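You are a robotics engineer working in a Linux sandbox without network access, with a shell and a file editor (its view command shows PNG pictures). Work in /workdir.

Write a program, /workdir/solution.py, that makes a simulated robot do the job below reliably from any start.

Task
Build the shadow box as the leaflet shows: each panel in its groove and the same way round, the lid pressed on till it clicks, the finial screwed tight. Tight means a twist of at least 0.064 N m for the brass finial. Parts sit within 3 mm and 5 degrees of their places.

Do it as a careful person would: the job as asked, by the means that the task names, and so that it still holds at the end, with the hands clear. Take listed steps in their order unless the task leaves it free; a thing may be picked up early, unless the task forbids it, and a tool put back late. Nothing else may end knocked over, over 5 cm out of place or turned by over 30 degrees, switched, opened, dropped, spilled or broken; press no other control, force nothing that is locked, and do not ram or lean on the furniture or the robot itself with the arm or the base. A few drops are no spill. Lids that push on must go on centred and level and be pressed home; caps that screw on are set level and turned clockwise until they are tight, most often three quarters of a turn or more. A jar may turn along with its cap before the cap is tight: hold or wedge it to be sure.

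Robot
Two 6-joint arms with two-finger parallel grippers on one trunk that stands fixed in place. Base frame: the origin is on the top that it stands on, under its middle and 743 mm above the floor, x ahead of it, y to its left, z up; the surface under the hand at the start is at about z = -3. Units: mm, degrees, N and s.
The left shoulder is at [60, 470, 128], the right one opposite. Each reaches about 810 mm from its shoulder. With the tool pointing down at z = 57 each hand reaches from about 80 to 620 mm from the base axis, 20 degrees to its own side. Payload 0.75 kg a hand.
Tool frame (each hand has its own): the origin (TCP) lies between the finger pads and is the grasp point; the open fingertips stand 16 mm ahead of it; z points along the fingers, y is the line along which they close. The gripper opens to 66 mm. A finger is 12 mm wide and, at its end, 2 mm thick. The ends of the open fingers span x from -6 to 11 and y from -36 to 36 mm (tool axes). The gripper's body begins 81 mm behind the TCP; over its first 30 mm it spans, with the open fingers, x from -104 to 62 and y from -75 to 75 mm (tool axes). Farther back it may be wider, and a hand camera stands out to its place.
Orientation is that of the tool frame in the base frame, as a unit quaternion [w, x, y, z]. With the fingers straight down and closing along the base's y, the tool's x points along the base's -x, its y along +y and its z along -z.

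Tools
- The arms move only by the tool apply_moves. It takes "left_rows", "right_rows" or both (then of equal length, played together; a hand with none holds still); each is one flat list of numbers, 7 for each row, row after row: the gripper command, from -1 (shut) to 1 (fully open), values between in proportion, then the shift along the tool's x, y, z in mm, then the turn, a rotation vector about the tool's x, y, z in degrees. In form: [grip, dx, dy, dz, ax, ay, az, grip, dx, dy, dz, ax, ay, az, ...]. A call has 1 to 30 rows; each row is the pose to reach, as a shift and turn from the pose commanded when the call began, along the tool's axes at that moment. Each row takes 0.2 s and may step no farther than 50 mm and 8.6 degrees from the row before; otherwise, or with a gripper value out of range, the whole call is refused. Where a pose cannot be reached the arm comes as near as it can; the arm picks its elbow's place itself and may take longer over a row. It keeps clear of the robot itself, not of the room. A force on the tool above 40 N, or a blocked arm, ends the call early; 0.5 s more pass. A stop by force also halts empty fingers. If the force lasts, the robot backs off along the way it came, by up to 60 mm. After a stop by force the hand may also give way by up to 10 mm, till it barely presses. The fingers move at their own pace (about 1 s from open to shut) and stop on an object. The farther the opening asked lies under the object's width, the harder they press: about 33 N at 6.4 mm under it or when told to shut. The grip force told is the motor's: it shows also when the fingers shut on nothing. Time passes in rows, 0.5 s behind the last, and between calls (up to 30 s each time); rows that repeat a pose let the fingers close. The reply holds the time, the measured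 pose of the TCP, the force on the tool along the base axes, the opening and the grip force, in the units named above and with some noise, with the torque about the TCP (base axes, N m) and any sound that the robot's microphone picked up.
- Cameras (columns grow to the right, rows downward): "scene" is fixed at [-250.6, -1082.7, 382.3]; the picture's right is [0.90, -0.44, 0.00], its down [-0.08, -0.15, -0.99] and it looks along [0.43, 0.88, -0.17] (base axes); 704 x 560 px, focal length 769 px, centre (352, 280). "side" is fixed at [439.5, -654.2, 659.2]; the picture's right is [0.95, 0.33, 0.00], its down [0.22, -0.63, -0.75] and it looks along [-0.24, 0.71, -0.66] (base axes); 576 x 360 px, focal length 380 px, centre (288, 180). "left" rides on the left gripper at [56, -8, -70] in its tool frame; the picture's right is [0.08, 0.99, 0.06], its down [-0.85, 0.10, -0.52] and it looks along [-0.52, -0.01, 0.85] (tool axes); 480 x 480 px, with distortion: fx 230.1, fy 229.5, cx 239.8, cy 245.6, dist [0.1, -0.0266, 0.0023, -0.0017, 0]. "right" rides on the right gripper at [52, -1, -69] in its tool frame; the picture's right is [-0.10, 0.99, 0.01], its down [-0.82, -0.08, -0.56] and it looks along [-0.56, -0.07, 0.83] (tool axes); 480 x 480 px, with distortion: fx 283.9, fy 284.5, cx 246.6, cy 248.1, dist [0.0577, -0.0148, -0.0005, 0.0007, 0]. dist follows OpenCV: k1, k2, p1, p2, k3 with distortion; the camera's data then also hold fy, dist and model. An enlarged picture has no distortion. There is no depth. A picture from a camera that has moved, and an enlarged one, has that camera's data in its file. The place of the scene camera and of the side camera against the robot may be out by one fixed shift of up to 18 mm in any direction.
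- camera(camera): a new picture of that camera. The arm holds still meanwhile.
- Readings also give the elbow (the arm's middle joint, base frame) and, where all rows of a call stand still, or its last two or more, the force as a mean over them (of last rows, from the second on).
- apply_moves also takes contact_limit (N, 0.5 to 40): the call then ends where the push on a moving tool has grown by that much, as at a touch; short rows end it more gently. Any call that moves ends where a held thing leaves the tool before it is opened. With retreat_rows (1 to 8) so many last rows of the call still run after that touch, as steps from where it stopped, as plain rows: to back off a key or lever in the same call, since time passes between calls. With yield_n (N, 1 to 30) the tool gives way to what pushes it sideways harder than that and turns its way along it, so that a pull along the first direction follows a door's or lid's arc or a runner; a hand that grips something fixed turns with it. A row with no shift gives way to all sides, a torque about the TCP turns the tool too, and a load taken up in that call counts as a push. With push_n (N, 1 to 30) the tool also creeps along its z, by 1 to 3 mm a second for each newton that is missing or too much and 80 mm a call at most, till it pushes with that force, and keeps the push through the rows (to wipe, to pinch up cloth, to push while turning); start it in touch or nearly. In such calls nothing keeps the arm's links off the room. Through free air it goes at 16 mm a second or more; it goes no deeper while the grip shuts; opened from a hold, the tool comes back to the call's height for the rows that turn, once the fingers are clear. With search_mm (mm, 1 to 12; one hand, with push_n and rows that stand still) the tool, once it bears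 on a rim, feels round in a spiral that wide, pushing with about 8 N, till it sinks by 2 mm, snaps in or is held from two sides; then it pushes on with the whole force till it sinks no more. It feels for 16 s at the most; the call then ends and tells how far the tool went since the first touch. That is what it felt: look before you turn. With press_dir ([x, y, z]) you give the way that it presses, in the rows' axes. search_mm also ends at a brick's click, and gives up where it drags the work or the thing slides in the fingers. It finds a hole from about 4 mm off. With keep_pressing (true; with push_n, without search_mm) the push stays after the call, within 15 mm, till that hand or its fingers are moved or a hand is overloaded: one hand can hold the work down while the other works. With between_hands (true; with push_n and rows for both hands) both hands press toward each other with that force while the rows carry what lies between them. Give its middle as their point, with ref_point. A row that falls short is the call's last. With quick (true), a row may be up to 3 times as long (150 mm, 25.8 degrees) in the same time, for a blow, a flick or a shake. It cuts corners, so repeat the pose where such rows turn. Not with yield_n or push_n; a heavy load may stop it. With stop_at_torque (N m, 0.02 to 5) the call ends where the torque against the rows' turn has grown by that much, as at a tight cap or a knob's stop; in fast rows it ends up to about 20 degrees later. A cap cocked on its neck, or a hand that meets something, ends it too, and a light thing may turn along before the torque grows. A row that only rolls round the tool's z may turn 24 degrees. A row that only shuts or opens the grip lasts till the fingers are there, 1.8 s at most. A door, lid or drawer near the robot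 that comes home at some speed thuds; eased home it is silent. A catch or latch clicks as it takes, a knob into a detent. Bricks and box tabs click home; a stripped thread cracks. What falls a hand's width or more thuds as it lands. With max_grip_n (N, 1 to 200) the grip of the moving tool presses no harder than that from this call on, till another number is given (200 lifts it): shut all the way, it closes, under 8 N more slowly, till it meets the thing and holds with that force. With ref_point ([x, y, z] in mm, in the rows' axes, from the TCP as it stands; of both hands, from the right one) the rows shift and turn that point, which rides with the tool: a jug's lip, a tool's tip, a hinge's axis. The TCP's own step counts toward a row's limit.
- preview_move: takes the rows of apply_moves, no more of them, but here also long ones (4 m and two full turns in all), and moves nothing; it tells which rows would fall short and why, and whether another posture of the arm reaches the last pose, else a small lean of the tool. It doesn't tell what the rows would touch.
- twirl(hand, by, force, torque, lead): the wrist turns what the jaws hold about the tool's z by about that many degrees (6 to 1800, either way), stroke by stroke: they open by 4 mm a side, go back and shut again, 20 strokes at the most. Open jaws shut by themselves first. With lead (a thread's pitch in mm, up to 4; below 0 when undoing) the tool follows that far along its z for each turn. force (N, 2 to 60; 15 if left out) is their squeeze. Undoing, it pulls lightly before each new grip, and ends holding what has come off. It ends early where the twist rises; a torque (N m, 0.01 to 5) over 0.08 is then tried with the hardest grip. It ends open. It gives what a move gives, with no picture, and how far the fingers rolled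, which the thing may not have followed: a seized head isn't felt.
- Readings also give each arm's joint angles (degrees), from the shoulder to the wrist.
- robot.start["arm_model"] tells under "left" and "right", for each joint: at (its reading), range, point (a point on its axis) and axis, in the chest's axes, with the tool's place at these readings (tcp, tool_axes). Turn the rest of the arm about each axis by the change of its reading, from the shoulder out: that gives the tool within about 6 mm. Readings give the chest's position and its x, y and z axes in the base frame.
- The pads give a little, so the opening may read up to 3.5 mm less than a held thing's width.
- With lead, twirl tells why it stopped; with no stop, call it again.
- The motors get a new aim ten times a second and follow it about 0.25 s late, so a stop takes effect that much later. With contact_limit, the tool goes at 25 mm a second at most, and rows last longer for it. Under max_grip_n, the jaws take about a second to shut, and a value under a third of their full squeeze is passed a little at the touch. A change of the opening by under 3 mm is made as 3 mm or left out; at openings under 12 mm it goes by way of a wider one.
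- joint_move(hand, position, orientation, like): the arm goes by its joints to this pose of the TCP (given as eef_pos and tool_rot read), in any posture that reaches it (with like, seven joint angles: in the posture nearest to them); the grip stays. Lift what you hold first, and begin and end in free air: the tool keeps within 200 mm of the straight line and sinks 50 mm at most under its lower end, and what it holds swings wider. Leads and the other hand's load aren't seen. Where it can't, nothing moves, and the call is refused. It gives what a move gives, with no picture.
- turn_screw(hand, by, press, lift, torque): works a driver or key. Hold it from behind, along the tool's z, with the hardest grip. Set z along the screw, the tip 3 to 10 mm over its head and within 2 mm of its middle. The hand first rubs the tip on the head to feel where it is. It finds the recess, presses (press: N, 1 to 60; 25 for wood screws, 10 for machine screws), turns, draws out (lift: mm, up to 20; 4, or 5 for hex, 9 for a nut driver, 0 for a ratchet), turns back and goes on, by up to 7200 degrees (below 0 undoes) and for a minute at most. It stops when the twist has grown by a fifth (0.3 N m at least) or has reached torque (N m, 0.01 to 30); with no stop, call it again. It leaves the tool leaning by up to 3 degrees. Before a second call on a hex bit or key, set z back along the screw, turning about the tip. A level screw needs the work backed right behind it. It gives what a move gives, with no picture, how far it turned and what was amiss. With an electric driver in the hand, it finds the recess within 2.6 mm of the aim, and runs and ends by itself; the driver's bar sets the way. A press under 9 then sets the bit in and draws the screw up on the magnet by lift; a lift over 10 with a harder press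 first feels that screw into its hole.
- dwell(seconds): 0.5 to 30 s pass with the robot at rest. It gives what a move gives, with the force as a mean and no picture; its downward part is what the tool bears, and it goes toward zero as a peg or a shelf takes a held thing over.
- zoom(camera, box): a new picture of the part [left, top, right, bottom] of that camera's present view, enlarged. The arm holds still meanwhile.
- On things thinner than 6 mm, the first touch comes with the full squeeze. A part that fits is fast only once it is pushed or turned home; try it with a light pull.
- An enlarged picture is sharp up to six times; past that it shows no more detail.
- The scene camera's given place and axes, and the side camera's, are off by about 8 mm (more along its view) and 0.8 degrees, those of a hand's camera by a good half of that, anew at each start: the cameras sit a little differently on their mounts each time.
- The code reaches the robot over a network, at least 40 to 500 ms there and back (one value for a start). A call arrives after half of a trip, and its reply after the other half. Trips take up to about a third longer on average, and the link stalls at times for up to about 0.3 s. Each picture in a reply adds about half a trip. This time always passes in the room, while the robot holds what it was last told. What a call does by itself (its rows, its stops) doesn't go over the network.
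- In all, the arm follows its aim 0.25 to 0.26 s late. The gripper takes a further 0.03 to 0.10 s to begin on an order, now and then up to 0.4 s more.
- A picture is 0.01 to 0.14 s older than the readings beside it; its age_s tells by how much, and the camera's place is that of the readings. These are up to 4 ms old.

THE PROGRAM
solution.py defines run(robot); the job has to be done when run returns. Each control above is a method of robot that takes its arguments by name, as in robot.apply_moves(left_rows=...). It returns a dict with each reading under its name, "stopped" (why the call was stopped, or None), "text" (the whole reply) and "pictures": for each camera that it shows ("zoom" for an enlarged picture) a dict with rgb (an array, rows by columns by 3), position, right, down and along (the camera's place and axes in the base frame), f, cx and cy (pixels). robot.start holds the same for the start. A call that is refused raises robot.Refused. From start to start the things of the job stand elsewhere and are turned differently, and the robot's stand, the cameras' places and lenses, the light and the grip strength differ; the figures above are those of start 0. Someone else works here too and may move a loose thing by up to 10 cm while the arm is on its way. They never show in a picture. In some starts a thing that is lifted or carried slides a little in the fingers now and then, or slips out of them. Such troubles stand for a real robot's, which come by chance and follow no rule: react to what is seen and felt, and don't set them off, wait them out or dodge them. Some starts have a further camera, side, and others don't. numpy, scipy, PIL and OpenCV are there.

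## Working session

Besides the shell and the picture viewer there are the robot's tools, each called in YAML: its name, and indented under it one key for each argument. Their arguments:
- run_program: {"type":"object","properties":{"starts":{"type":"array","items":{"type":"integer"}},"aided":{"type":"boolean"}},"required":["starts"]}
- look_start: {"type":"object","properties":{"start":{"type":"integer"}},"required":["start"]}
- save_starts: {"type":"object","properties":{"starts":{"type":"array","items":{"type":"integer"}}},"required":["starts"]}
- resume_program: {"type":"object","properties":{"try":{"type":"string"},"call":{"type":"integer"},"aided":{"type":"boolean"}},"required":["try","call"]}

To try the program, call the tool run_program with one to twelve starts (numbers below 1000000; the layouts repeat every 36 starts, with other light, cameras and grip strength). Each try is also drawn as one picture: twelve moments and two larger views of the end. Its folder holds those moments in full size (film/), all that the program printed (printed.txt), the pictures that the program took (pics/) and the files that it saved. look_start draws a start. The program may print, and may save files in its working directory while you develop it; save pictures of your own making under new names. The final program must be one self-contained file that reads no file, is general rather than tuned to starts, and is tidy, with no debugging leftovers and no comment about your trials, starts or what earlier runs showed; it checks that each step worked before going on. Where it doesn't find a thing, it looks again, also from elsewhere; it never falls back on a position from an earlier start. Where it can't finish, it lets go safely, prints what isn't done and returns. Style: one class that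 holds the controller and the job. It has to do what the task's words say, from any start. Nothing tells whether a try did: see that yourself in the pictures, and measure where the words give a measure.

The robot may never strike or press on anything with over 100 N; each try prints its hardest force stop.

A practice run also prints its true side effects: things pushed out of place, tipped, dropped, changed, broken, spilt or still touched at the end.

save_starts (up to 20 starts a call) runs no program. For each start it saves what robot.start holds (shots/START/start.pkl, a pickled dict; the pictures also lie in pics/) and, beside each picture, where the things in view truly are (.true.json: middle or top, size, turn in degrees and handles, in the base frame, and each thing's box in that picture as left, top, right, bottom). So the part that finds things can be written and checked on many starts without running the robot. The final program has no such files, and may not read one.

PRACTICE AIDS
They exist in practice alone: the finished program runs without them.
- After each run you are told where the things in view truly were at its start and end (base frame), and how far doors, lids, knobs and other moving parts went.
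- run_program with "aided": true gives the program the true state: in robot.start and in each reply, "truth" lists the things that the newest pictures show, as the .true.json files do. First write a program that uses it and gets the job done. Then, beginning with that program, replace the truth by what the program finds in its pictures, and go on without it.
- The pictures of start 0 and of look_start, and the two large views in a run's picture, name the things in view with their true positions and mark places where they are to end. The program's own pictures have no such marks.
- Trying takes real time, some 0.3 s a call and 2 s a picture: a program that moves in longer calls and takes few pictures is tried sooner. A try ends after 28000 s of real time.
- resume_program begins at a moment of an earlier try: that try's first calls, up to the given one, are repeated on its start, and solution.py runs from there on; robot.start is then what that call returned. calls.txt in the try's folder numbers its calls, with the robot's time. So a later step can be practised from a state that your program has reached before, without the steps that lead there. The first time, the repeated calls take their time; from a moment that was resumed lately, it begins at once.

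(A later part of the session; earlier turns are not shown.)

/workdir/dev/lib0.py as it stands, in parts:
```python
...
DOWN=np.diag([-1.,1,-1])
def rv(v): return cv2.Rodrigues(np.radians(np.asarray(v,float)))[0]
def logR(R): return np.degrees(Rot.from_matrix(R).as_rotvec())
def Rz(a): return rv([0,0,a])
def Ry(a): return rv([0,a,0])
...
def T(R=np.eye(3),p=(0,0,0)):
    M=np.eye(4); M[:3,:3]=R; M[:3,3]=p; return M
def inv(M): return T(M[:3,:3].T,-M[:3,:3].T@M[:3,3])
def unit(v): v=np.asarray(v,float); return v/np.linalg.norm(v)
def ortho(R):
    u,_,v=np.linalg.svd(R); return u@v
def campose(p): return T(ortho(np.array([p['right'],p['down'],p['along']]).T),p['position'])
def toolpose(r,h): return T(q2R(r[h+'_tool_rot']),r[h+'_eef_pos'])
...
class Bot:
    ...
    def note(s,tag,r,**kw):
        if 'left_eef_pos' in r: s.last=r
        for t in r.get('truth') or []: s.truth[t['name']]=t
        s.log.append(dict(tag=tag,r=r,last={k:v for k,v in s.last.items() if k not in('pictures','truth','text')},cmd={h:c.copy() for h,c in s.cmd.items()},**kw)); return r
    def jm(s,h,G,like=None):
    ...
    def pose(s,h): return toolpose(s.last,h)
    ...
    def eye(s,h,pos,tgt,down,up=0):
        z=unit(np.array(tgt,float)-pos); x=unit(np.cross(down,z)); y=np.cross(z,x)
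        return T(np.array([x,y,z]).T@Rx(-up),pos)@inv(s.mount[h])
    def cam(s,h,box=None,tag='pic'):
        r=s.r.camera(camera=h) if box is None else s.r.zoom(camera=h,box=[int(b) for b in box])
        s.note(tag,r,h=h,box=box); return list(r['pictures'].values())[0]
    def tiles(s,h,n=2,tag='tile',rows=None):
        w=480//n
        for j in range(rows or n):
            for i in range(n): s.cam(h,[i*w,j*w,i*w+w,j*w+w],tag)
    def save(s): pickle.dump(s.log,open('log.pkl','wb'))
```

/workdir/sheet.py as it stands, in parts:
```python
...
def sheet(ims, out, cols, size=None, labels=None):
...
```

View /workdir/v/a.jpg

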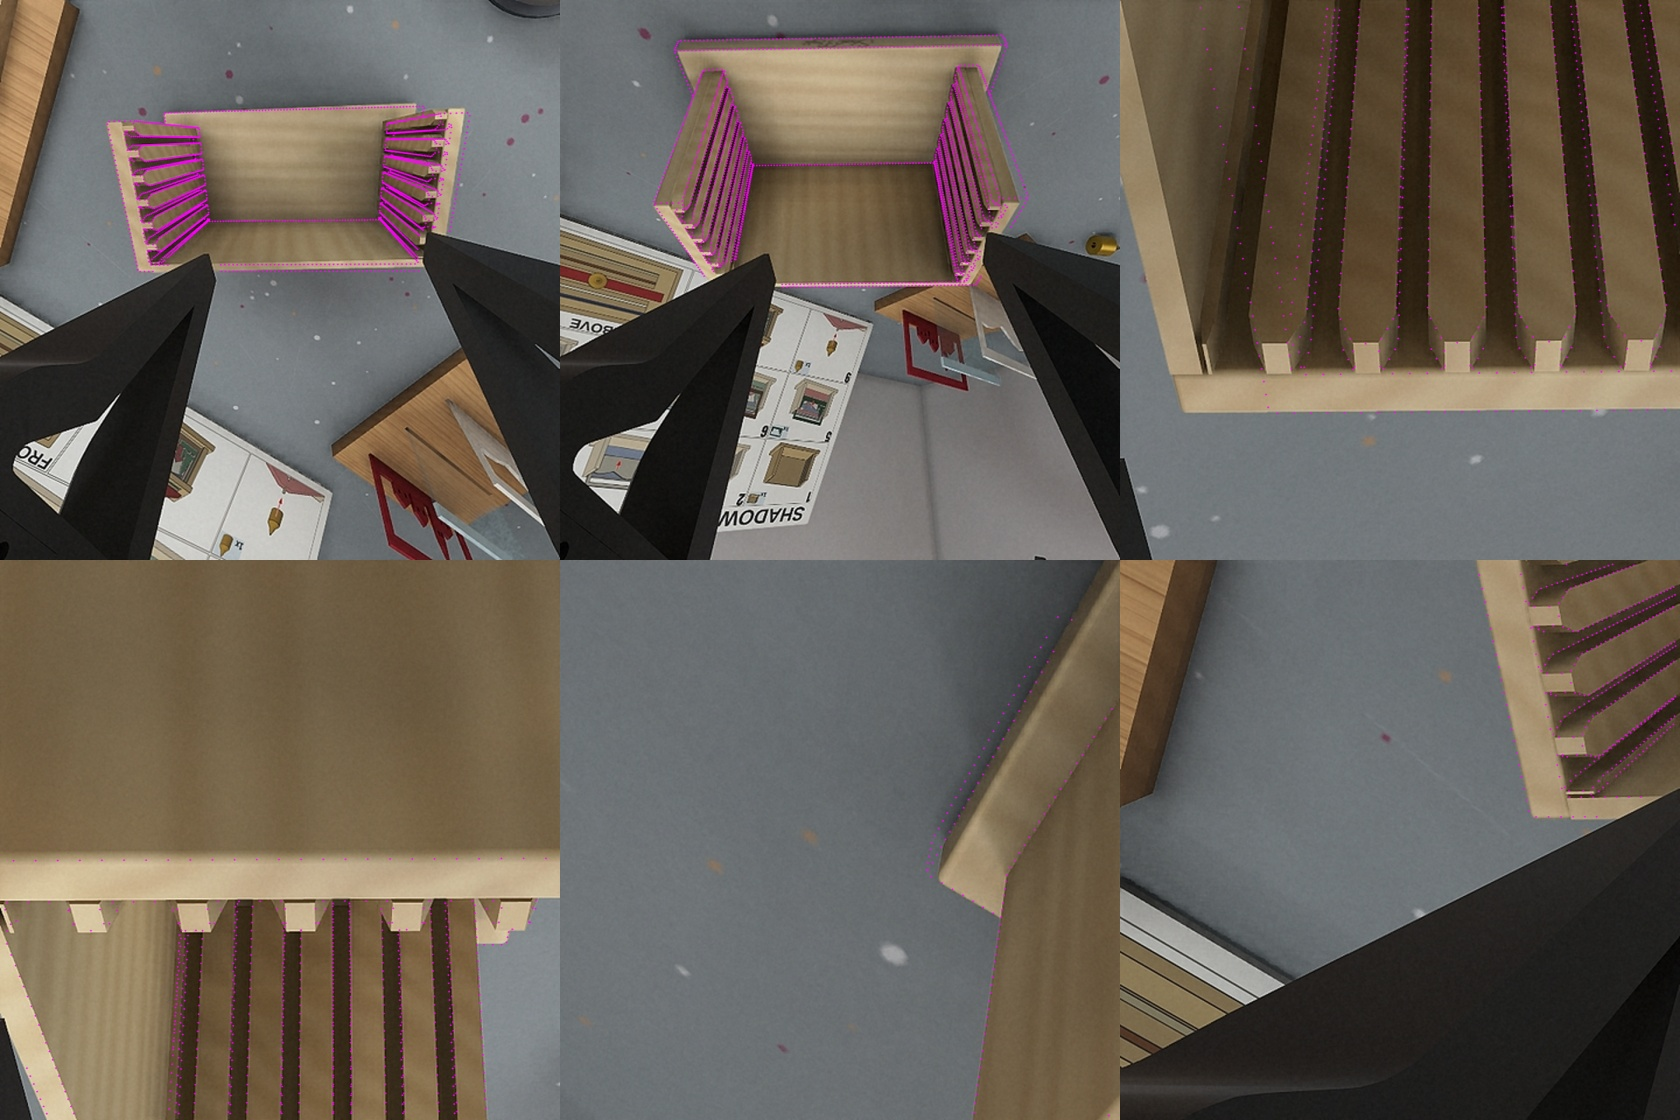

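```bash
cd /workdir; cat > dev/truth.py <<'E'
import json,glob,numpy as np
def truth(s):
    t={}
    for f in glob.glob(f'/workdir/shots/{s%36}/pics/*.true.json'):
        for th in json.load(open(f))['things']: t[th['name']]=th
    return t
if __name__=='__main__':
    N=['grooved case','sky panel','gabled lid','brass finial','slotted board']
    A=np.array([np.hstack([truth(s)[n]['size'] for n in N]) for s in range(36)])
    big=A.mean(0)>40; s=A[:,big].sum(1); s/=s.mean(); s*=(A[:,0]/s).mean()/175
    print(s.round(3)); print((A/s[:,None]).mean(0).round(2)); print((A/s[:,None]).std(0).round(2))
    for b in('slotted board','panel board'):
      out=[]
      for i in range(36):
        t=truth(i); B=t[b]; a=np.radians(B['yaw']); R=np.array([[np.cos(a),np.sin(a)],[-np.sin(a),np.cos(a)]]); o=[]
        for n,p in t.items():
            if n.endswith('panel') or n.endswith('pane'):
                d=R@(np.array(p['centre'][:2])-B['centre'][:2])/s[i]
                if abs(d).max()<100: o.append((round(d[1],1),round(d[0],1),(p['centre'][2]-B['foot_top_z'][0])/s[i],p['tilt']))
        out.append(sorted(o))
      out=np.array([o for o in out if len(o)==3]); print(b,len(out),out.mean(0).round(1).tolist(),out.std(0).round(1).tolist())
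E
python3 dev/truth.py
cat > dev/fit1.py <<'E'
from lib0 import *
from types import SimpleNamespace as NS
from scipy.spatial import ConvexHull
from scipy import ndimage as ndi
def box(x,y,z): return np.array([[a,b,c] for a in x for b in y for c in z],float)
def prism(poly,axis,span):
    return np.array([np.insert(np.array(p,float),axis,v) for v in span for p in poly])
def hull_planes(V):
    eq=ConvexHull(V).equations
    return eq[np.unique(np.round(eq,3)+0.,axis=0,return_index=True)[1]]
def make_shape(parts,step=3.):
    solids=[V for V,c in parts]; planes=[hull_planes(V) for V in solids]; A=[];B=[];Tt=[];base=0
    for V,pl in zip(solids,planes):
        on=np.abs(V@pl[:,:3].T+pl[:,3])<1e-3
        for a,b in np.argwhere(np.tril(on.astype(int)@on.T>=2,-1)):
            n=max(1,int(round(np.linalg.norm(V[a]-V[b])/step)))
            A+=[base+a]*n;B+=[base+b]*n;Tt+=list((np.arange(n)+.5)/n)
        base+=len(V)
    V=np.vstack(solids);A=np.array(A);B=np.array(B);Tt=np.array(Tt)[:,None]
    D=V[B]-V[A]; D/=np.linalg.norm(D,axis=1)[:,None]
    return NS(P=V[A]*(1-Tt)+V[B]*Tt,D=D,planes=planes,A=A,B=B,t=Tt,V=V,solids=solids,paint=[c for V,c in parts])
def feat(rgb):
    x=np.log(cv2.GaussianBlur(rgb.astype(np.float32),(0,0),.8)+12)
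    return np.dstack([x.mean(2),x[...,0]-x[...,2],(x[...,0]+x[...,2])/2-x[...,1]]).astype(np.float32)
def make_view(p,pose=None):
    rgb=p['rgb']; g=cv2.GaussianBlur(rgb,(0,0),2).astype(int)
    dark=((g.max(2)<62)&(g.max(2)-g.min(2)<14)).astype(np.uint8)
    dark=cv2.dilate(cv2.morphologyEx(dark,cv2.MORPH_OPEN,np.ones((7,7))),np.ones((13,13)))
    return NS(rgb=rgb,F=feat(rgb),f=p['f'],c=np.array([p['cx'],p['cy']])-.5,cam=pose or NS(pose=campose(p)),mask=dark>0)
def xf(M,P): return P@M[:3,:3].T+M[:3,3]
def project(v,X):
    Y=xf(inv(v.cam.pose),X); return Y[...,:2]/np.maximum(Y[...,2:],1)*v.f+v.c,Y
def rays(v,u): return np.c_[(u-v.c)/v.f,np.ones(len(u))]@v.cam.pose[:3,:3].T
def cast(v,u,bodies):
    "depth, body index, paint, upness of the first face hit"
    d0=rays(v,u); z=np.full(len(u),1e4); who=np.full(len(u),-1); paint=np.full(len(u),-1); up=np.zeros(len(u))
    for i,b in enumerate(bodies):
        R=b.pose[:3,:3]; eye=(v.cam.pose[:3,3]-b.pose[:3,3])@R/b.s; d=d0@R/b.s
        for V,pl,c in zip(b.shape.solids,b.shape.planes,b.shape.paint):
            den=d@pl[:,:3].T+1e-12; t=-(pl[:,:3]@eye+pl[:,3])/den
            tin=np.where(den<0,t,0); t0=tin.max(1); k=(t0<np.where(den>0,t,1e4).min(1))&(t0<z)
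            z[k]=t0[k]; who[k]=i; paint[k]=c; up[k]=(pl[:,:3]@R[2])[tin[k].argmax(1)]
    return z,who,paint,up
def linearise(v,body,k):
    X=xf(body.pose,body.shape.P[k]*body.s); u,Y=project(v,X)
    t=project(v,X+.1*body.shape.D[k]@body.pose[:3,:3].T)[0]-u; ln=np.linalg.norm(t,axis=1)+1e-9; t/=ln[:,None]
    n=np.c_[-t[:,1],t[:,0]]
    g=np.c_[n,-(n*Y[:,:2]).sum(1)/Y[:,2]]*(v.f/Y[:,2:])@v.cam.pose[:3,:3].T
    return X,u,n,g,np.minimum(ln*10*Y[:,2]/v.f,1),Y[:,2]
def contour(v,body,others=()):
    k=np.arange(len(body.shape.P)); X,u,n,g,fo,z=linearise(v,body,k); h,w=v.rgb.shape[:2]
    k=k[(z>20)&(u>3).all(1)&(u[:,0]<w-4)&(u[:,1]<h-4)]
    k=k[~v.mask[u[k,1].astype(int),u[k,0].astype(int)]]
    d,who,paint,up=(a.reshape(4,-1) for a in cast(v,np.vstack([u[k]+o*n[k] for o in(-1.5,1.5,-.05,.05)]),[body,*others]))
    seen=d[2:].min(0)>z[k]-1
    paint=np.where(who==0,paint,-1)
    border=(paint[0]!=paint[1])&(paint[2]!=paint[3]); crease=(paint[0]==paint[1])&(paint[0]>=0)&((up[1]-up[0])*(up[3]-up[2])>.2)
    side=np.where(border,np.where(paint[1]>paint[0],1,-1),np.sign(up[1]-up[0])); m=seen&(border|crease)
    return NS(k=k[m],side=side[m],border=border[m],paint=paint[:2].max(0)[m])
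PAINT=np.array([[.42,-.04,.17],[.8,.45,.3],[1.3,-.35,.4],[.7,.0,.2],[0,0,.15]])
def like(F,p): return np.exp(-.5*((F[...,1]-p[...,0])**2+2*(F[...,2]-p[...,1])**2)/p[...,2]**2)
def profiles(v,c,u,n,R):
    o=np.arange(-R-2,R+3); t=np.c_[n[:,1],-n[:,0]]; F=0
    for a in(-2,0,2):
        q=(u[:,None]+a*t[:,None]+o[None,:,None]*n[:,None]).astype(np.float32)
        F=F+cv2.remap(v.F,q[...,0],q[...,1],cv2.INTER_LINEAR,borderMode=cv2.BORDER_REPLICATE)/3
    G=(F[:,3:-1]-F[:,1:-3])/2; L=like(F,PAINT[c.paint][:,None]); pos=(c.side>0)[:,None]
    lin=np.where(pos,L[:,4:],L[:,:-4]); lout=np.where(pos,L[:,:-4],L[:,4:])
    S=np.where(c.border[:,None],np.linalg.norm(G*[1,1.5,1.5],axis=2),np.maximum(G[...,0]*c.side[:,None],0))
    return S*np.exp(F[:,2:-2,0]),S/(S+.03)*(S>.01)*np.where(c.border[:,None],(.15+.85*lin)*(1-.75*lout),.1+.5*lin)
def peaks(S,Q,R,sig):
    a,b,c=S[:,:-2],S[:,1:-1],S[:,2:]
    off=np.arange(-R+1,R)+np.clip(.5*(a-c)/np.minimum(a-2*b+c,-1e-9),-.5,.5)
    sc=np.where((b>=a)&(b>c),Q[:,1:-1],0)
    j=(sc*np.exp(-.5*(off/sig)**2)).argmax(1); i=np.arange(len(S))
    return off[i,j],sc[i,j]
def match(v,body,c,sig):
    X,u,n,g,fo,z=linearise(v,body,c.k); R=int(2.5*sig)+2
    off,sc=peaks(*profiles(v,c,u,n,R),R,sig); return X,g,off,sc,fo
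def nudge(M,d): return T(rv(np.degrees(d[3:]))@M[:3,:3],M[:3,3]+d[:3])
def fit1(v,body,sigs=(10,8,6,4,3,2,1.5,1,1),others=(),prior=(20,20,20,.1,.1,.1)):
    for i,sig in enumerate(sigs):
        if i%4==0: c=contour(v,body,others)
        if len(c.k)<10: return 0
        X,g,off,sc,fo=match(v,body,c,sig)
        Jm=np.c_[g,np.cross(X-body.pose[:3,3],g)]; d=np.zeros(6)
        for it in range(4):
            w=sc*fo/(1+((off-Jm@d)/(.8*sig))**2)**2/(.5*sig)**2
            d=np.linalg.solve(Jm.T@(Jm*w[:,None])+np.diag(1/np.array(prior)**2),Jm.T@(w*off))
        body.pose=nudge(body.pose,d)
    return float(np.sum(fo*sc*(np.abs(off)<1))/fo.sum())
def shifts(v,body,R,K=4,others=()):
    c=contour(v,body,others); X,u,n,g,fo,z=linearise(v,body,c.k)
    o=np.arange(-R,R+1,2); vote=np.zeros((len(o),len(o)))
    for p in set(c.paint):
        m=np.pad(cv2.GaussianBlur(like(v.F,PAINT[p]),(0,0),2),R+6,'edge'); k=c.border&(c.paint==p)
        for sg in(1,-1):
            for (x,y),w in zip((u+sg*4*n*c.side[:,None]+6)[k].astype(int),fo[k]): vote+=sg*w*m[y:y+2*R+1:2,x:x+2*R+1:2]
    pk=np.argwhere(vote==ndi.maximum_filter(vote,5)); pk=pk[np.argsort(-vote[tuple(pk.T)])][:K]
    out=[]; um=u.mean(0); C=v.cam.pose
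    for y,x in pk:
        a=unit(np.r_[(um-v.c)/v.f,1]); b=unit(np.r_[(um+[o[x],o[y]]-v.c)/v.f,1])
        out.append(C@T(rv(np.degrees(np.cross(a,b))))@inv(C)@body.pose)
    return out
def search(v,body,R=50,K=3,others=(),**kw):
    best=(-1,body.pose)
    for M in shifts(v,body,R,K,others):
        body.pose=M; s=fit1(v,body,others=others,**kw)
        if s>best[0]: best=(s,body.pose)
    body.pose=best[1]; return best[0]
def draw(v,bodies,z=1):
    im=cv2.resize(v.rgb[:,:,::-1],None,fx=z,fy=z,interpolation=cv2.INTER_CUBIC).copy()
    for b in bodies:
        c=contour(v,b,[o for o in bodies if o is not b]); u=project(v,xf(b.pose,b.shape.P[c.k]*b.s))[0]
        for p,bd in zip((u+.5)*z-.5,c.border): cv2.circle(im,tuple((p*8).astype(int).tolist()),6*z,(255,0,255) if bd else (255,0,0),-1,cv2.LINE_AA,3)
    return im
def fit_dims(fn,par,free,obs,sigs,step=2.):
    for sig in sigs:
        sh=make_shape(fn(NS(**par)),step); dP=[]
        for f in free:
            dV=np.vstack([V for V,c in fn(NS(**{**par,f:par[f]+.01}))])-sh.V; dP.append((dV[sh.A]*(1-sh.t)+dV[sh.B]*sh.t)*100)
        N=len(free)+6*len(obs); Js=[];O=[];W=[]; pr=[.05]*len(free)
        for i,(vs,b) in enumerate(obs):
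            b.shape=sh; pr+=list(getattr(b,'pr',[.05]*6))
            for v in vs:
                c=contour(v,b,getattr(b,'others',())); k=c.k
                if len(k)<3: continue
                X,g,off,sc,fo=match(v,b,c,sig)
                Jm=np.zeros((len(k),N)); Jm[:,:len(free)]=np.array([(g*(d[k]*b.s@b.pose[:3,:3].T)).sum(1) for d in dP]).T
                Jm[:,len(free)+6*i:len(free)+6*i+6]=np.c_[g,np.cross(X-b.pose[:3,3],g)]
                Js.append(Jm);O.append(off);W.append(sc*fo)
        Jm=np.vstack(Js);O=np.hstack(O);W=np.hstack(W);d=np.zeros(N)
        for it in range(4):
            w=W/(1+((O-Jm@d)/(.8*sig))**2)**2
            d=np.linalg.solve(Jm.T@(Jm*w[:,None])+np.diag(pr),Jm.T@(w*O))
        for f,x in zip(free,d): par[f]+=x
        for i,(vs,b) in enumerate(obs): b.pose=nudge(b.pose,d[len(free)+6*i:][:6])
    print(', '.join(f'{k}={x:.2f}' for k,x in par.items()),'inl',np.mean((np.abs(O)<1)&(W>0)).round(3))
    return par
E
cat > /tmp/a.py <<'E'
import sys; sys.path[:0]=['dev','.']
from fit1 import *; from sheet import sheet
L=pickle.load(open('runs/005_start0/log.pkl','rb'))
def case(p):
    S=[box((-p.bx,p.bx),(-p.by,p.by),(0,p.bz)),box((-p.xi,p.xi),(p.yi,p.yb),(p.bz,p.H))]
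    for s in(-1,1):
        S.append(box((s*p.xi,s*p.xo),(p.yf,p.yb),(p.bz,p.H)))
        for i in range(7):
            y=p.g0-(i-.5)*p.pitch; a=(p.pitch-p.gw)/2; t=(p.pitch-p.mouth)/2
            hi=[(y+a,p.bz),(y+a,p.H-p.ch),(y+t,p.H-p.dr)]; lo=[(y-t,p.H-p.dr),(y-a,p.H-p.ch),(y-a,p.bz)]
            if i==0: hi=[(p.r0,p.bz),(p.r0,p.H-p.dr)]
            if i==6: lo=[(p.r6,p.H-p.dr),(p.r6,p.bz)]
            S.append(prism(hi+lo,0,(s*p.xr,s*p.xi)))
    return [(V,0) for V in S]
par=dict(bx=87.5,by=45.7,bz=10.4,xi=69.7,xo=76,yi=30.5,yb=34.5,yf=-34.5,H=113.9,dr=0,g0=26,pitch=10.6,gw=3.8,mouth=7.5,ch=5,xr=64.5,r0=30.3,r6=-34)
sh=make_shape(case(NS(**par)))
obs=[];ims=[]
for tag in ['c1','c2','c3','c5','c6']:
    E=[e for e in L if e['tag']==tag]; vs=[make_view(e['r']['pictures']['zoom']) for e in E]
    b=NS(shape=sh,s=.96,pose=T(Rz(-51),[210,-29,-3]))
    t=time.time(); s=search(vs[0],b); print(tag,s,time.time()-t,b.pose[:3,3],logR(b.pose[:3,:3]@Rz(51)))
    obs.append((vs,b))
fit_dims(case,par,[k for k in par if k not in('bx','by','H','dr')],[(vs[:1],b) for vs,b in obs],(3,2,2,1.5,1,1))
fit_dims(case,par,[k for k in par if k not in('bx','by','H','dr')],[(vs[1:],b) for vs,b in obs],(8,6,4,3,2))
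fit_dims(case,par,[k for k in par if k!='bx'],[(vs[1:],b) for vs,b in obs],(4,3,2,2,1.5,1.5,1,1))
for vs,b in obs: print(b.pose[:3,3],logR(b.pose[:3,:3]@Rz(51)))
sheet([draw(obs[i][0][j],[obs[i][1]],2) for i,j in[(0,0),(1,0),(2,1),(3,1),(4,2),(0,5)]],'v/a.jpg',3,(520,520))
E
python3 /tmp/a.py
```

```text
[0.957 0.932 0.945 1.064 0.943 1.036 0.937 1.07  1.018 0.93  0.963 1.064
 0.959 0.975 1.036 0.952 0.981 1.07  1.021 0.992 1.034 0.932 1.064 0.958
 0.954 1.048 0.932 1.005 1.016 1.036 0.937 1.023 1.002 0.949 0.998 0.956]
[175.    91.52 113.91 139.16   3.03  99.48 164.29  79.72  52.71  19.96
  19.96  29.9  188.9  208.88  15.86]
[0.27 0.28 0.26 0.3  0.14 0.27 0.23 0.3  0.31 0.29 0.29 0.28 0.24 0.29
 0.24]
slotted board 36 [[-24.8, -0.0, 53.7, 0.0], [24.9, -0.0, 53.7, 0.0], [74.7, -0.1, 53.7, 0.0]] [[0.3, 0.4, 0.4, 0.0], [0.4, 0.4, 0.4, 0.0], [0.4, 0.6, 0.4, 0.0]]
panel board 36 [[4.9, 0.0, 53.7, 0.0], [44.8, -0.0, 53.7, 0.0], [84.4, -0.0, 53.7, 0.1]] [[0.3, 0.4, 0.4, 0.0], [0.4, 0.5, 0.4, 0.0], [0.6, 0.6, 0.4, 0.5]]
c1 0.4018975610678731 0.3184397220611572 [203.81 -29.22  -8.  ] [0.71 2.82 2.28]
c2 0.3198273644411227 0.31483030319213867 [212.18 -32.13 -11.99] [-0.27  0.59  1.07]
c3 0.40168668126401086 0.17390823364257812 [201.91 -23.86  -7.33] [1.63 2.46 1.89]
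c5 0.40362987081852797 0.3168065547943115 [205.99 -24.35  -1.84] [0.86 0.15 1.27]
c6 0.3374280490809114 0.32256126403808594 [207.99 -21.92  -6.06] [1.41 0.75 1.52]
bx=87.50, by=45.70, bz=11.94, xi=70.84, xo=77.73, yi=31.55, yb=35.57, yf=-35.57, H=113.90, dr=0.00, g0=27.50, pitch=11.01, gw=4.30, mouth=7.89, ch=9.66, xr=65.68, r0=30.07, r6=-35.54 inl 0.85
bx=87.50, by=45.70, bz=12.57, xi=70.18, xo=77.36, yi=31.32, yb=35.29, yf=-35.40, H=113.90, dr=0.00, g0=27.32, pitch=10.96, gw=3.96, mouth=7.93, ch=4.49, xr=65.51, r0=30.07, r6=-35.49 inl 0.733
bx=87.50, by=45.66, bz=10.62, xi=70.16, xo=77.29, yi=31.59, yb=35.59, yf=-35.03, H=111.77, dr=-0.45, g0=27.43, pitch=10.93, gw=4.25, mouth=7.90, ch=4.17, xr=65.15, r0=30.19, r6=-35.23 inl 0.818
[203.89 -29.67  -8.61] [0.54 2.74 2.24]
[211.88 -32.93 -11.8 ] [-1.    1.53  1.03]
[202.22 -24.45  -6.69] [0.91 1.51 1.62]
[203.47 -20.8    0.14] [1.68 0.71 0.99]
[207.83 -22.71  -4.91] [0.6  0.87 1.07]
```

View /workdir/v/a.jpg

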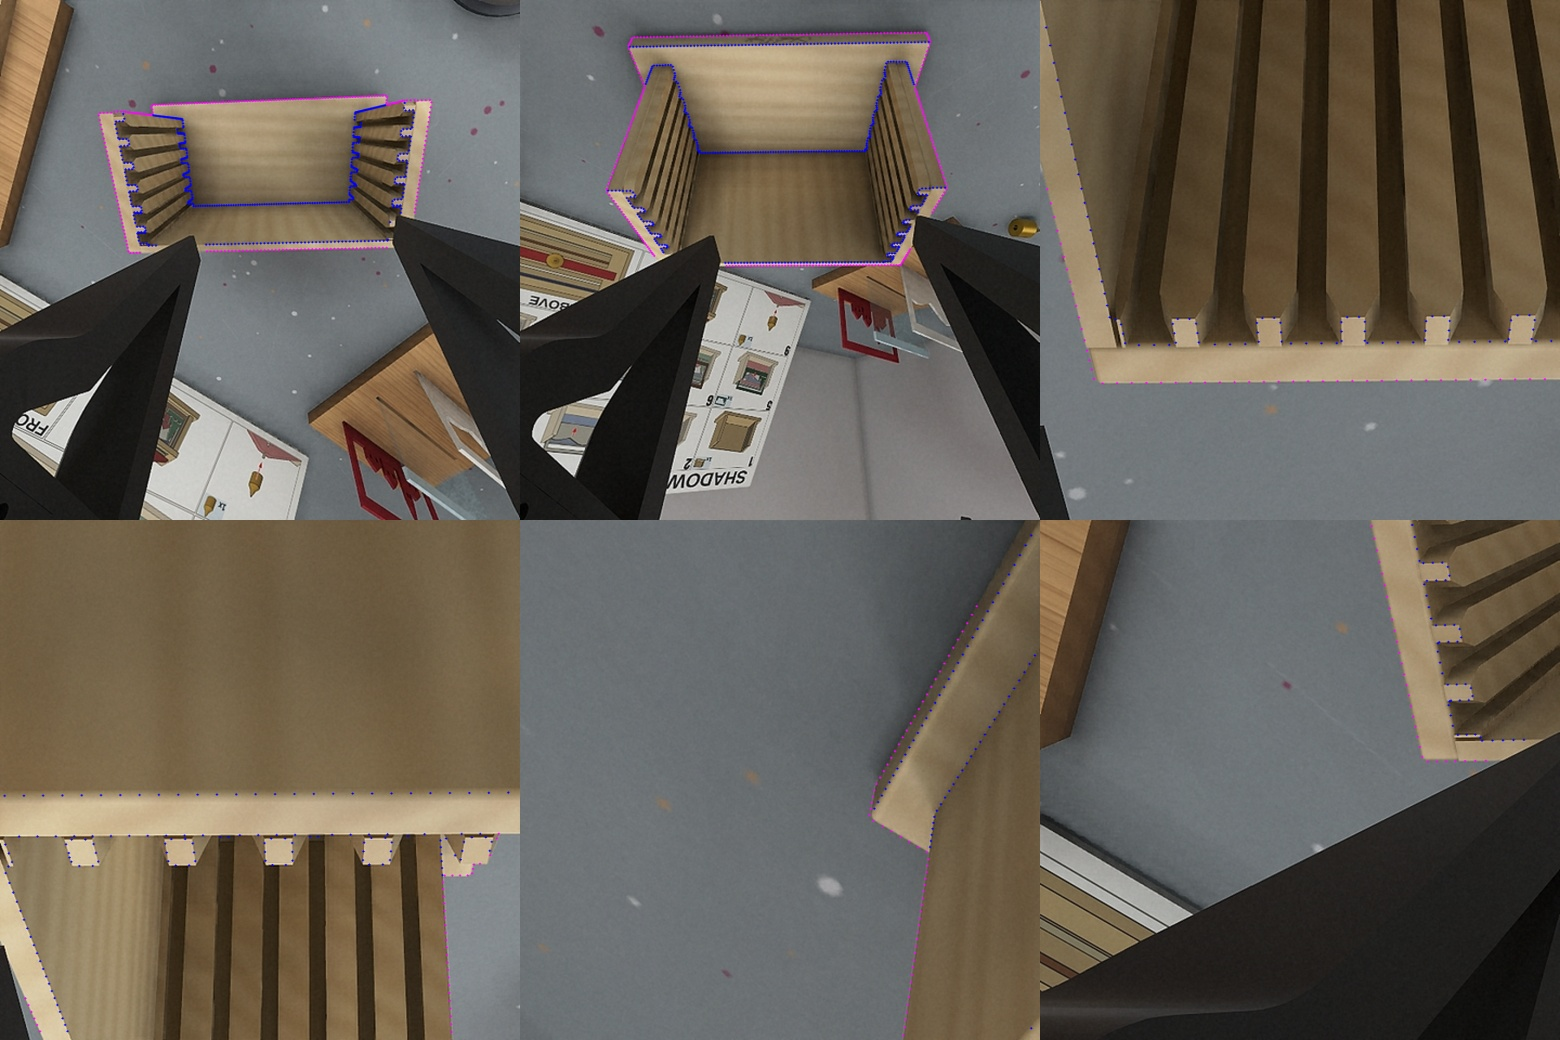

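```bash
cd /workdir
cat > dev/lib1.py <<'E'
SIDE={'left':-1,'right':1}
L1=np.hypot(300,60); BEND=np.degrees(np.arctan2(60,300)); L2=300.; L3=199.7
def joints(r,h): return np.array(r[h+'_joint angles'])[J]*[SIDE[h],1,1,SIDE[h],1,SIDE[h]]
def shoulder(h): return np.array([60.3,-470.*SIDE[h],128.1])
def chain(h,q):
    R0=Rz(q[0]); R1=R0@Ry(q[1]+BEND); R2=R0@Ry(q[1]+q[2]); R3=R2@Rz(q[3]); R4=R3@Ry(q[4]); R5=R4@Rz(q[5])
    S=shoulder(h); E=S+L1*R1[:,2]; W=E+L2*R2[:,2]
    return T(R5,W+L3*R5[:,2]),np.array([S,S,E,W,W,W]),np.array([R0[:,2],R0[:,1],R0[:,1],R2[:,2],R3[:,1],R4[:,2]])
def fk(h,q): return chain(h,q)[0]
def ik(h,G):
    w=G[:3,3]-L3*G[:3,2]-shoulder(h); d=np.linalg.norm(w)
    if d>L1+L2-1: return None
    a=np.degrees([np.arctan2(w[1],w[0]),np.arccos(w[2]/d),np.arccos((d*d+L1**2-L2**2)/2/d/L1),np.arccos((d*d+L2**2-L1**2)/2/d/L2)])
    R=(Rz(a[0])@Ry(a[1]+a[3])).T@G[:3,:3]
    return np.r_[a[0],a[1]-a[2]-BEND,a[2]+a[3]+BEND,np.degrees([np.arctan2(R[1,2],R[0,2]),np.arccos(R[2,2]),np.arctan2(R[2,1],-R[2,0])])]
def okq(q): return q is not None and -25<q[1]<60 and 25<q[2]<170 and abs(q[3])<100 and 15<q[4]<122 and abs(q[5])<170
def jmove(b,h,q1,tag='move',hold=0):
    q0=ik(h,b.cmd[h]); n=1
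    while True:
        P=[fk(h,q0+(q1-q0)*i/n) for i in range(n+1)]
        if all(np.linalg.norm(A[:3,3]-B[:3,3])<45 and np.linalg.norm(logR(A[:3,:3].T@B[:3,:3]))<8 for A,B in zip(P,P[1:])): break
        n+=1
    P=P[1:]+[P[-1]]*hold
    for i in range(0,len(P),20):
        D=[inv(b.cmd[h])@M for M in P[i:i+20]]
        r=b.r.apply_moves(**{h+'_rows':[float(x) for M in D for x in(b.grip[h],*M[:3,3],*logR(M[:3,:3]))]})
        b.cmd[h]=P[i:i+20][-1]
        if r['stopped']: print('stopped',r['stopped']); b.cmd[h]=toolpose(r,h)
        b.note(tag,r,h=h)
    return r
E
cat > dev/collect.py <<'E'
def run(robot):
    b=Bot(robot)
    try: go(b)
    finally: b.save()
def go(b):
    rng=np.random.default_rng(int(b.last['left_eef_pos'][0]*10))
    home={h:T(DOWN,[220,-SIDE[h]*290,340]) for h in SIDE}
    for h in SIDE:
        b.lin(h,T(DOWN,[*b.cmd[h][:2,3]*.85+.15*shoulder(h)[:2],300]))
        b.jm(h,home[h])
    for h in SIDE:
        for x,pitch in((150,8),(290,-12),(380,-35)):
            G=T(Ry(pitch)@DOWN,[x,-SIDE[h]*230,330]); jmove(b,h,ik(h,G),hold=1)
            b.cam(h,[0,0,480,480],'survey'); b.tiles(h,2,'survey2',1)
        for g in(0,-.6,-1,1):
            b.grip[h]=g; b.lin(h,b.cmd[h],hold=2); b.cam(h,[110,130,390,410],'finger')
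        jmove(b,h,ik(h,home[h]))
    c=b.truth['shadow box leaflet']; C=T(Rz(c['yaw']),c['centre']); h='right'
    def at(p): return (C@np.r_[p,1])[:3]
    G=b.eye(h,at([0,-230,230]),at([0,-30,0]),[0,0,1],up=18)
    jmove(b,h,ik(h,G),hold=1); b.cam(h,[0,0,480,480],'leaf'); b.tiles(h,3,'leaf3',2)
    jmove(b,h,ik(h,home[h]))
    c=b.truth['grooved case']; C=T(Rz(c['yaw']),[*c['centre'][:2],c['foot_top_z'][0]])
    for h in SIDE:
        todo=[('case',C[:3,3]+[0,0,70],NCASE)]+[(n,np.array(t['centre'])+[0,0,40*('board' in n)],3) for n,t in b.truth.items() if n in('slotted board','panel board','gabled lid','brass finial') and t['centre'][1]*SIDE[h]<0]
        for nm,tgt,cnt in todo:
          n=0
          for it in range(3000):
            az=rng.uniform(0,360); el=rng.uniform(45,88); d=Rz(az)@Ry(-el)@[1,0,0]
            G=b.eye(h,tgt+d*rng.uniform(220,330),tgt,Rz(rng.normal()*50)@(-d*[1,1,0]),up=20); q=ik(h,G)
            if not okq(q) or G[2,3]<170 or q[1]<-12 or (G@[-110,0,-120,1])[0]>b.truth['shadow box leaflet']['centre'][0]-80 or (G@[0,0,-200,1])[0]<90 or (G@[0,0,-200,1])[1]>420: continue
            jmove(b,h,q,hold=2); p=b.cam(h,[0,0,480,480],nm) if n<2 and nm=='case' else b.r.start['pictures'][h]
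            Y=(inv(b.pose(h)@b.mount[h])@np.r_[tgt,1])[:3]; u=Y[:2]/Y[2]*p['f']+[p['cx'],p['cy']]; w=p['f']*{'brass finial':40,'case':125,'gabled lid':115}.get(nm,170)/Y[2]
            u=np.clip(u,w,480-w); b.cam(h,[*(u-w),*(u+w)],nm+'_z'); n+=1
            if n>=cnt: break
        jmove(b,h,ik(h,home[h]))
E
(cat dev/lib0.py dev/lib1.py; echo NCASE=36; cat dev/collect.py) > solution.py
```

```text
(no output)
```

run_program:
  starts: [0,1,3,5]
  aided: true

```text
start 0: the program crashed; ended at 37 s after 46 calls; force stops 0; side effects: none; picture: runs/006_start0/film.png
truly, at the start (base frame, mm): grooved case middle [210.0, -29.0, 51.0], turned -51.0 degrees; sky panel middle [403.0, -266.0, 48.0], turned 97.0 degrees; hills panel middle [280.0, 269.0, 48.0], turned -94.0 degrees; village panel middle [375.0, 262.0, 48.0], turned 86.0 degrees; forest panel middle [365.0, -270.0, 48.0], turned 97.0 degrees; stag panel middle [327.0, -275.0, 48.0], turned -83.0 degrees; clear pane middle [328.0, 266.0, 48.0], turned 86.0 degrees; gabled lid middle [275.0, -294.0, 37.0], turned 97.0 degrees; brass finial middle [155.0, 252.0, 6.0], turned 120.0 degrees; slotted board middle [304.0, 267.0, 4.0], turned -94.0 degrees; shadow box leaflet middle [540.0, 2.0, 129.0], turned -91.0 degrees; panel board middle [322.0, -275.0, 4.0], turned -83.0 degrees
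truly, at the end (base frame, mm): grooved case middle [210.0, -29.0, 51.0], turned -51.0 degrees; sky panel middle [403.0, -266.0, 48.0], turned 97.0 degrees; hills panel middle [280.0, 269.0, 48.0], turned -94.0 degrees; village panel middle [375.0, 262.0, 48.0], turned 86.0 degrees; forest panel middle [365.0, -270.0, 48.0], turned 97.0 degrees; stag panel middle [327.0, -275.0, 48.0], turned -83.0 degrees; clear pane middle [328.0, 266.0, 48.0], turned 86.0 degrees; gabled lid middle [275.0, -294.0, 37.0], turned 97.0 degrees; brass finial middle [155.0, 252.0, 6.0], turned 120.0 degrees; slotted board middle [304.0, 267.0, 4.0], turned -94.0 degrees; panel board middle [322.0, -275.0, 4.0], turned -83.0 degrees
Traceback (most recent call last):
  File "solution.py", line 126, in run
    try: go(b)
         ~~^^^
  File "solution.py", line 144, in go
    jmove(b,h,ik(h,G),hold=1); b.cam(h,[0,0,480,480],'leaf'); b.tiles(h,3,'leaf3',2)
    ~~~~~^^^^^^^^^^^^^^^^^^^^
  File "solution.py", line 112, in jmove
    P=[fk(h,q0+(q1-q0)*i/n) for i in range(n+1)]
                ~~^~~
TypeError: unsupported operand type(s) for -: 'NoneType' and 'float'

start 1: the program ran to its end; ended at 504 s after 266 calls; force stops 0; side effects: none; picture: runs/006_start1/film.png
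truly, at the start (base frame, mm): grooved case middle [233.0, 30.0, 52.0], turned -94.0 degrees; sky panel middle [350.0, 234.0, 49.0], turned -106.0 degrees; hills panel middle [306.0, 246.0, 49.0], turned -106.0 degrees; village panel middle [300.0, -273.0, 49.0], turned -95.0 degrees; forest panel middle [263.0, -270.0, 49.0], turned -95.0 degrees; stag panel middle [395.0, 222.0, 49.0], turned -105.0 degrees; clear pane middle [337.0, -276.0, 49.0], turned -95.0 degrees; gabled lid middle [176.0, -279.0, 37.0], turned -91.0 degrees; brass finial middle [193.0, 302.0, 8.0], turned -11.0 degrees; shadow box leaflet middle [519.0, -102.0, 131.0], turned -104.0 degrees; slotted board middle [328.0, 240.0, 6.0], turned -105.0 degrees; panel board middle [259.0, -269.0, 6.0], turned -95.0 degrees
truly, at the end (base frame, mm): grooved case middle [233.0, 30.0, 52.0], turned -94.0 degrees; sky panel middle [350.0, 234.0, 49.0], turned -106.0 degrees; hills panel middle [306.0, 246.0, 49.0], turned -106.0 degrees; village panel middle [300.0, -273.0, 49.0], turned -95.0 degrees; forest panel middle [263.0, -270.0, 49.0], turned -95.0 degrees; stag panel middle [395.0, 222.0, 49.0], turned -105.0 degrees; clear pane middle [337.0, -276.0, 49.0], turned -95.0 degrees; gabled lid middle [176.0, -279.0, 37.0], turned -91.0 degrees; brass finial middle [193.0, 302.0, 8.0], turned -11.0 degrees; panel board middle [259.0, -269.0, 6.0], turned -95.0 degrees; slotted board middle [328.0, 240.0, 6.0], turned -105.0 degrees; shadow box leaflet middle [519.0, -102.0, 131.0], turned -104.0 degrees

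start 3: the program crashed; ended at 50 s after 46 calls; force stops 0; side effects: none; picture: runs/006_start3/film.png
truly, at the start (base frame, mm): grooved case middle [299.0, 51.0, 57.0], turned -28.0 degrees; sky panel middle [393.0, -177.0, 53.0], turned 97.0 degrees; hills panel middle [309.0, -188.0, 53.0], turned 97.0 degrees; village panel middle [332.0, 306.0, 53.0], turned 98.0 degrees; forest panel middle [351.0, -182.0, 53.0], turned 97.0 degrees; stag panel middle [227.0, 291.0, 53.0], turned 98.0 degrees; clear pane middle [279.0, 298.0, 53.0], turned 98.0 degrees; gabled lid middle [239.0, -291.0, 37.0], turned -58.0 degrees; brass finial middle [93.0, 286.0, 7.0], turned -171.0 degrees; shadow box leaflet middle [521.0, 50.0, 129.0], turned -86.0 degrees; panel board middle [304.0, -188.0, 5.0], turned -83.0 degrees; slotted board middle [253.0, 294.0, 5.0], turned -82.0 degrees
truly, at the end (base frame, mm): grooved case middle [299.0, 51.0, 57.0], turned -28.0 degrees; sky panel middle [393.0, -177.0, 53.0], turned 97.0 degrees; hills panel middle [309.0, -188.0, 53.0], turned 97.0 degrees; village panel middle [332.0, 306.0, 53.0], turned 98.0 degrees; forest panel middle [351.0, -182.0, 53.0], turned 97.0 degrees; stag panel middle [227.0, 291.0, 53.0], turned 98.0 degrees; clear pane middle [279.0, 298.0, 53.0], turned 98.0 degrees; gabled lid middle [239.0, -291.0, 37.0], turned -58.0 degrees; brass finial middle [93.0, 286.0, 7.0], turned -171.0 degrees; slotted board middle [253.0, 294.0, 5.0], turned -82.0 degrees; panel board middle [304.0, -188.0, 5.0], turned -83.0 degrees
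Traceback (most recent call last):
  File "solution.py", line 126, in run
    try: go(b)
         ~~^^^
  File "solution.py", line 144, in go
    jmove(b,h,ik(h,G),hold=1); b.cam(h,[0,0,480,480],'leaf'); b.tiles(h,3,'leaf3',2)
    ~~~~~^^^^^^^^^^^^^^^^^^^^
  File "solution.py", line 112, in jmove
    P=[fk(h,q0+(q1-q0)*i/n) for i in range(n+1)]
                ~~^~~
TypeError: unsupported operand type(s) for -: 'NoneType' and 'float'

start 5: the program crashed; ended at 31 s after 46 calls; force stops 0; side effects: none; picture: runs/006_start5/film.png
truly, at the start (base frame, mm): grooved case middle [321.0, 47.0, 54.0], turned -68.0 degrees; sky panel middle [337.0, -286.0, 51.0], turned 60.0 degrees; hills panel middle [266.0, -245.0, 51.0], turned 60.0 degrees; village panel middle [322.0, 322.0, 51.0], turned 105.0 degrees; forest panel middle [372.0, 335.0, 51.0], turned -75.0 degrees; stag panel middle [421.0, 349.0, 51.0], turned 105.0 degrees; clear pane middle [302.0, -266.0, 51.0], turned -120.0 degrees; gabled lid middle [172.0, -200.0, 39.0], turned 57.0 degrees; brass finial middle [192.0, 337.0, 5.0], turned -147.0 degrees; shadow box leaflet middle [543.0, 8.0, 128.0], turned -96.0 degrees; panel board middle [262.0, -242.0, 4.0], turned -120.0 degrees; slotted board middle [347.0, 329.0, 4.0], turned -75.0 degrees
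truly, at the end (base frame, mm): grooved case middle [321.0, 47.0, 54.0], turned -68.0 degrees; sky panel middle [337.0, -286.0, 51.0], turned 60.0 degrees; hills panel middle [266.0, -245.0, 51.0], turned 60.0 degrees; village panel middle [322.0, 322.0, 51.0], turned 105.0 degrees; forest panel middle [372.0, 335.0, 51.0], turned -75.0 degrees; stag panel middle [421.0, 349.0, 51.0], turned 105.0 degrees; clear pane middle [302.0, -266.0, 51.0], turned -120.0 degrees; gabled lid middle [172.0, -200.0, 39.0], turned 57.0 degrees; brass finial middle [192.0, 337.0, 5.0], turned -147.0 degrees; panel board middle [262.0, -242.0, 4.0], turned -120.0 degrees; slotted board middle [347.0, 329.0, 4.0], turned -75.0 degrees
Traceback (most recent call last):
  File "solution.py", line 126, in run
    try: go(b)
         ~~^^^
  File "solution.py", line 144, in go
    jmove(b,h,ik(h,G),hold=1); b.cam(h,[0,0,480,480],'leaf'); b.tiles(h,3,'leaf3',2)
    ~~~~~^^^^^^^^^^^^^^^^^^^^
  File "solution.py", line 112, in jmove
    P=[fk(h,q0+(q1-q0)*i/n) for i in range(n+1)]
                ~~^~~
TypeError: unsupported operand type(s) for -: 'NoneType' and 'float'
```

```bash
cd /workdir; du -sh runs/*; df -h . | tail -1
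```

```text
20M	runs/003_start0
22M	runs/004_start0
47M	runs/005_start0
33M	runs/006_start0
127M	runs/006_start1
33M	runs/006_start3
34M	runs/006_start5
/dev/vda        252G  1.9G   80G   3% /
```

```bash
cd /workdir; cat > dev/models.py <<'E'
from fit1 import *
exec(open('/workdir/dev/lib1.py').read())
def case(p):
    S=[box((-p.bx,p.bx),(-p.by,p.by),(0,p.bz)),box((-p.xi,p.xi),(p.yi,p.yb),(p.bz,p.H))]
    for s in(-1,1):
        S.append(box((s*p.xi,s*p.xo),(p.yf,p.yb),(p.bz,p.H)))
        for i in range(7):
            y=p.g0-(i-.5)*p.pitch; a=(p.pitch-p.gw)/2; t=(p.pitch-p.mouth)/2
            hi=[(y+a,p.bz),(y+a,p.H-p.ch),(y+t,p.H-p.dr)]; lo=[(y-t,p.H-p.dr),(y-a,p.H-p.ch),(y-a,p.bz)]
            if i==0: hi=[(p.r0,p.bz),(p.r0,p.H-p.dr)]
            if i==6: lo=[(p.r6,p.H-p.dr),(p.r6,p.bz)]
            S.append(prism(hi+lo,0,(s*p.xr,s*p.xi)))
    return [(V,0) for V in S]
CASE=dict(bx=88,by=46,bz=12,xi=70.6,xo=77.6,yi=31.7,yb=35.7,yf=-35.5,H=114,dr=-.4,g0=27.5,pitch=11,gw=4.2,mouth=8,ch=4.3,xr=65.6,r0=32,r6=-35.5)
E
cat > dev/kcal.py <<'E'
import sys,os; sys.path[:0]=['dev','.']
from models import *; from sheet import sheet; from truth import truth
from scipy.optimize import least_squares
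def scale(s):
    t=truth(s); return np.sum([t[n]['size'] for n in('grooved case','gabled lid','slotted board')])/(176+92+114.55+165.2+80.2+53+190+210+16)
def load(run):
    fn=f'runs/{run}/fits.pkl'
    if os.path.exists(fn): return pickle.load(open(fn,'rb'))
    L=pickle.load(open(f'runs/{run}/log.pkl','rb')); s=int(run.split('start')[1]); c=truth(s)['grooved case']
    sh=make_shape(case(NS(**CASE))); C=T(Rz(c['yaw']),[*c['centre'][:2],c['foot_top_z'][0]]); out=[]; obs=[]; prev={}; cur={}
    for e in L:
        if e['tag']=='move': prev[e['h']]=cur.get(e['h']); cur[e['h']]=joints(e['last'],e['h'])
        if e['tag']!='case_z': continue
        h=e['h']; v=make_view(e['r']['pictures']['zoom']); b=NS(shape=sh,s=scale(s),pose=C.copy()); sc=search(v,b,R=80)
        out.append(dict(h=h,q=joints(e['last'],h),qc=ik(h,e['cmd'][h]),qp=prev[h],cam=v.cam.pose,obj=inv(v.cam.pose)@b.pose,sc=sc,C=C,tool=toolpose(e['last'],h)))
        if sc>.2: obs.append(([v],b))
    if 0: fit_dims(case,dict(CASE),[k for k in CASE if k not in('bx','r0')],obs,(2,1.5,1,1,1))
    pickle.dump(out,open(fn,'wb')); return out
if __name__=='__main__':
  for run in sys.argv[1:]:
    D=load(run); print(np.percentile([d['sc'] for d in D],[0,10,50,100]))
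    for h in SIDE:
        E=[d for d in D if d['h']==h and d['sc']>.15]
        mount=np.mean([inv(fk(h,d['q']))@d['cam'] for d in E],0); mount[:3,:3]=ortho(mount[:3,:3])
        for d in E: d['q']=ik(h,d['cam']@inv(mount))
        print(h,len(E),'fkerr',np.abs([fk(h,d['q'])[:3,3]-d['tool'][:3,3] for d in E]).max())
        def grav(q):
            M,P,A=chain(h,q); g=np.zeros(6)
            for m,c,n in((.8,(P[0]+P[2])/2,2),(.75,(P[2]+P[3])/2,3),(.9,P[3]+90*M[:3,2]-8*M[:3,0],6)):
                g[:n]+=(np.cross(c-P[:n],[0,0,-9.8e-3*m])*A[:n]).sum(1)
            return g
        for d in E: d['g']=grav(d['q'])
        def dq(x,d):
            C=nudge(d['C'],np.r_[x[:3],np.radians(x[3:6])]); m=mount@T(rv(x[9:12]),x[6:9])
            return ik(h,C@inv(d['obj'])@inv(m))-d['q']
        def res(x): return np.r_[np.hstack([(dq(x,d)-x[12:18]-x[18:24]*d['g']) for d in E]),x[:3]*.3,x[3:6]*[3,3,.3],x[6:9]/20,x[9:12]/3,x[18:]*.02]
        r=least_squares(res,np.zeros(24),loss='soft_l1',f_scale=.2); x=r.x
        print(' case',x[:6],'mount',x[6:12],'\n off',x[12:18],'flex',x[18:24]); R=r.fun[:6*len(E)].reshape(-1,6); print(' rms',R.std(0))
        S=np.array([np.sign(d['q']-d['qp']) for d in E]); print(' corr w dir',(R*S).mean(0))
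        if len(sys.argv)==2 and h=='right': print(np.c_[R,S[:,[0,3,5]],[d['g'][3:] for d in E]][:24])
E
sed -i 's/if 0: fit_dims/if 1: fit_dims/' dev/kcal.py; time python3 dev/kcal.py 006_start1
```

```text
bx=88.00, by=45.91, bz=10.66, xi=70.76, xo=77.84, yi=31.51, yb=35.63, yf=-35.27, H=112.19, dr=-0.08, g0=27.58, pitch=11.03, gw=3.74, mouth=7.77, ch=6.36, xr=65.69, r0=32.00, r6=-35.38 inl 0.833
[0.17 0.29 0.33 0.4 ]
left 36 fkerr 0.49307558599490164Traceback (most recent call last):
  File "/workdir/dev/kcal.py", line 37, in <module>
    r=least_squares(res,np.zeros(24),loss='soft_l1',f_scale=.2); x=r.x
    return func(*args, **kwargs)
    vector_fun = VectorFunction(
        fun_wrapped,
    ...<6 lines>...
        workers=workers
    )
    self._update_fun()
    ~~~~~~~~~~~~~~~~^^
    self.f = self.fun_wrapped(xp_copy(self.x))
             ~~~~~~~~~~~~~~~~^^^^^^^^^^^^^^^^^
    return np.atleast_1d(self.fun(x))
                         ~~~~~~~~^^^
    return self.f(x, *self.args, **self.kwargs)
           ~~~~~~^^^^^^^^^^^^^^^^^^^^^^^^^^^^^^
  File "/workdir/dev/kcal.py", line 36, in res
    def res(x): return np.r_[np.hstack([(dq(x,d)-x[12:18]-x[18:24]*d['g']) for d in E]),x[:3]*.3,x[3:6]*[3,3,.3],x[6:9]/20,x[9:12]/3,x[18:]*.02]
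                                         ~~^^^^^
  File "/workdir/dev/kcal.py", line 35, in dq
    return ik(h,C@inv(d['obj'])@inv(m))-d['q']
           ~~~~~~~~~~~~~~~~~~~~~~~~~~~~^~~~~~~
TypeError: unsupported operand type(s) for -: 'NoneType' and 'float'

real	0m46.612s
user	0m49.635s
sys	0m1.851s
```

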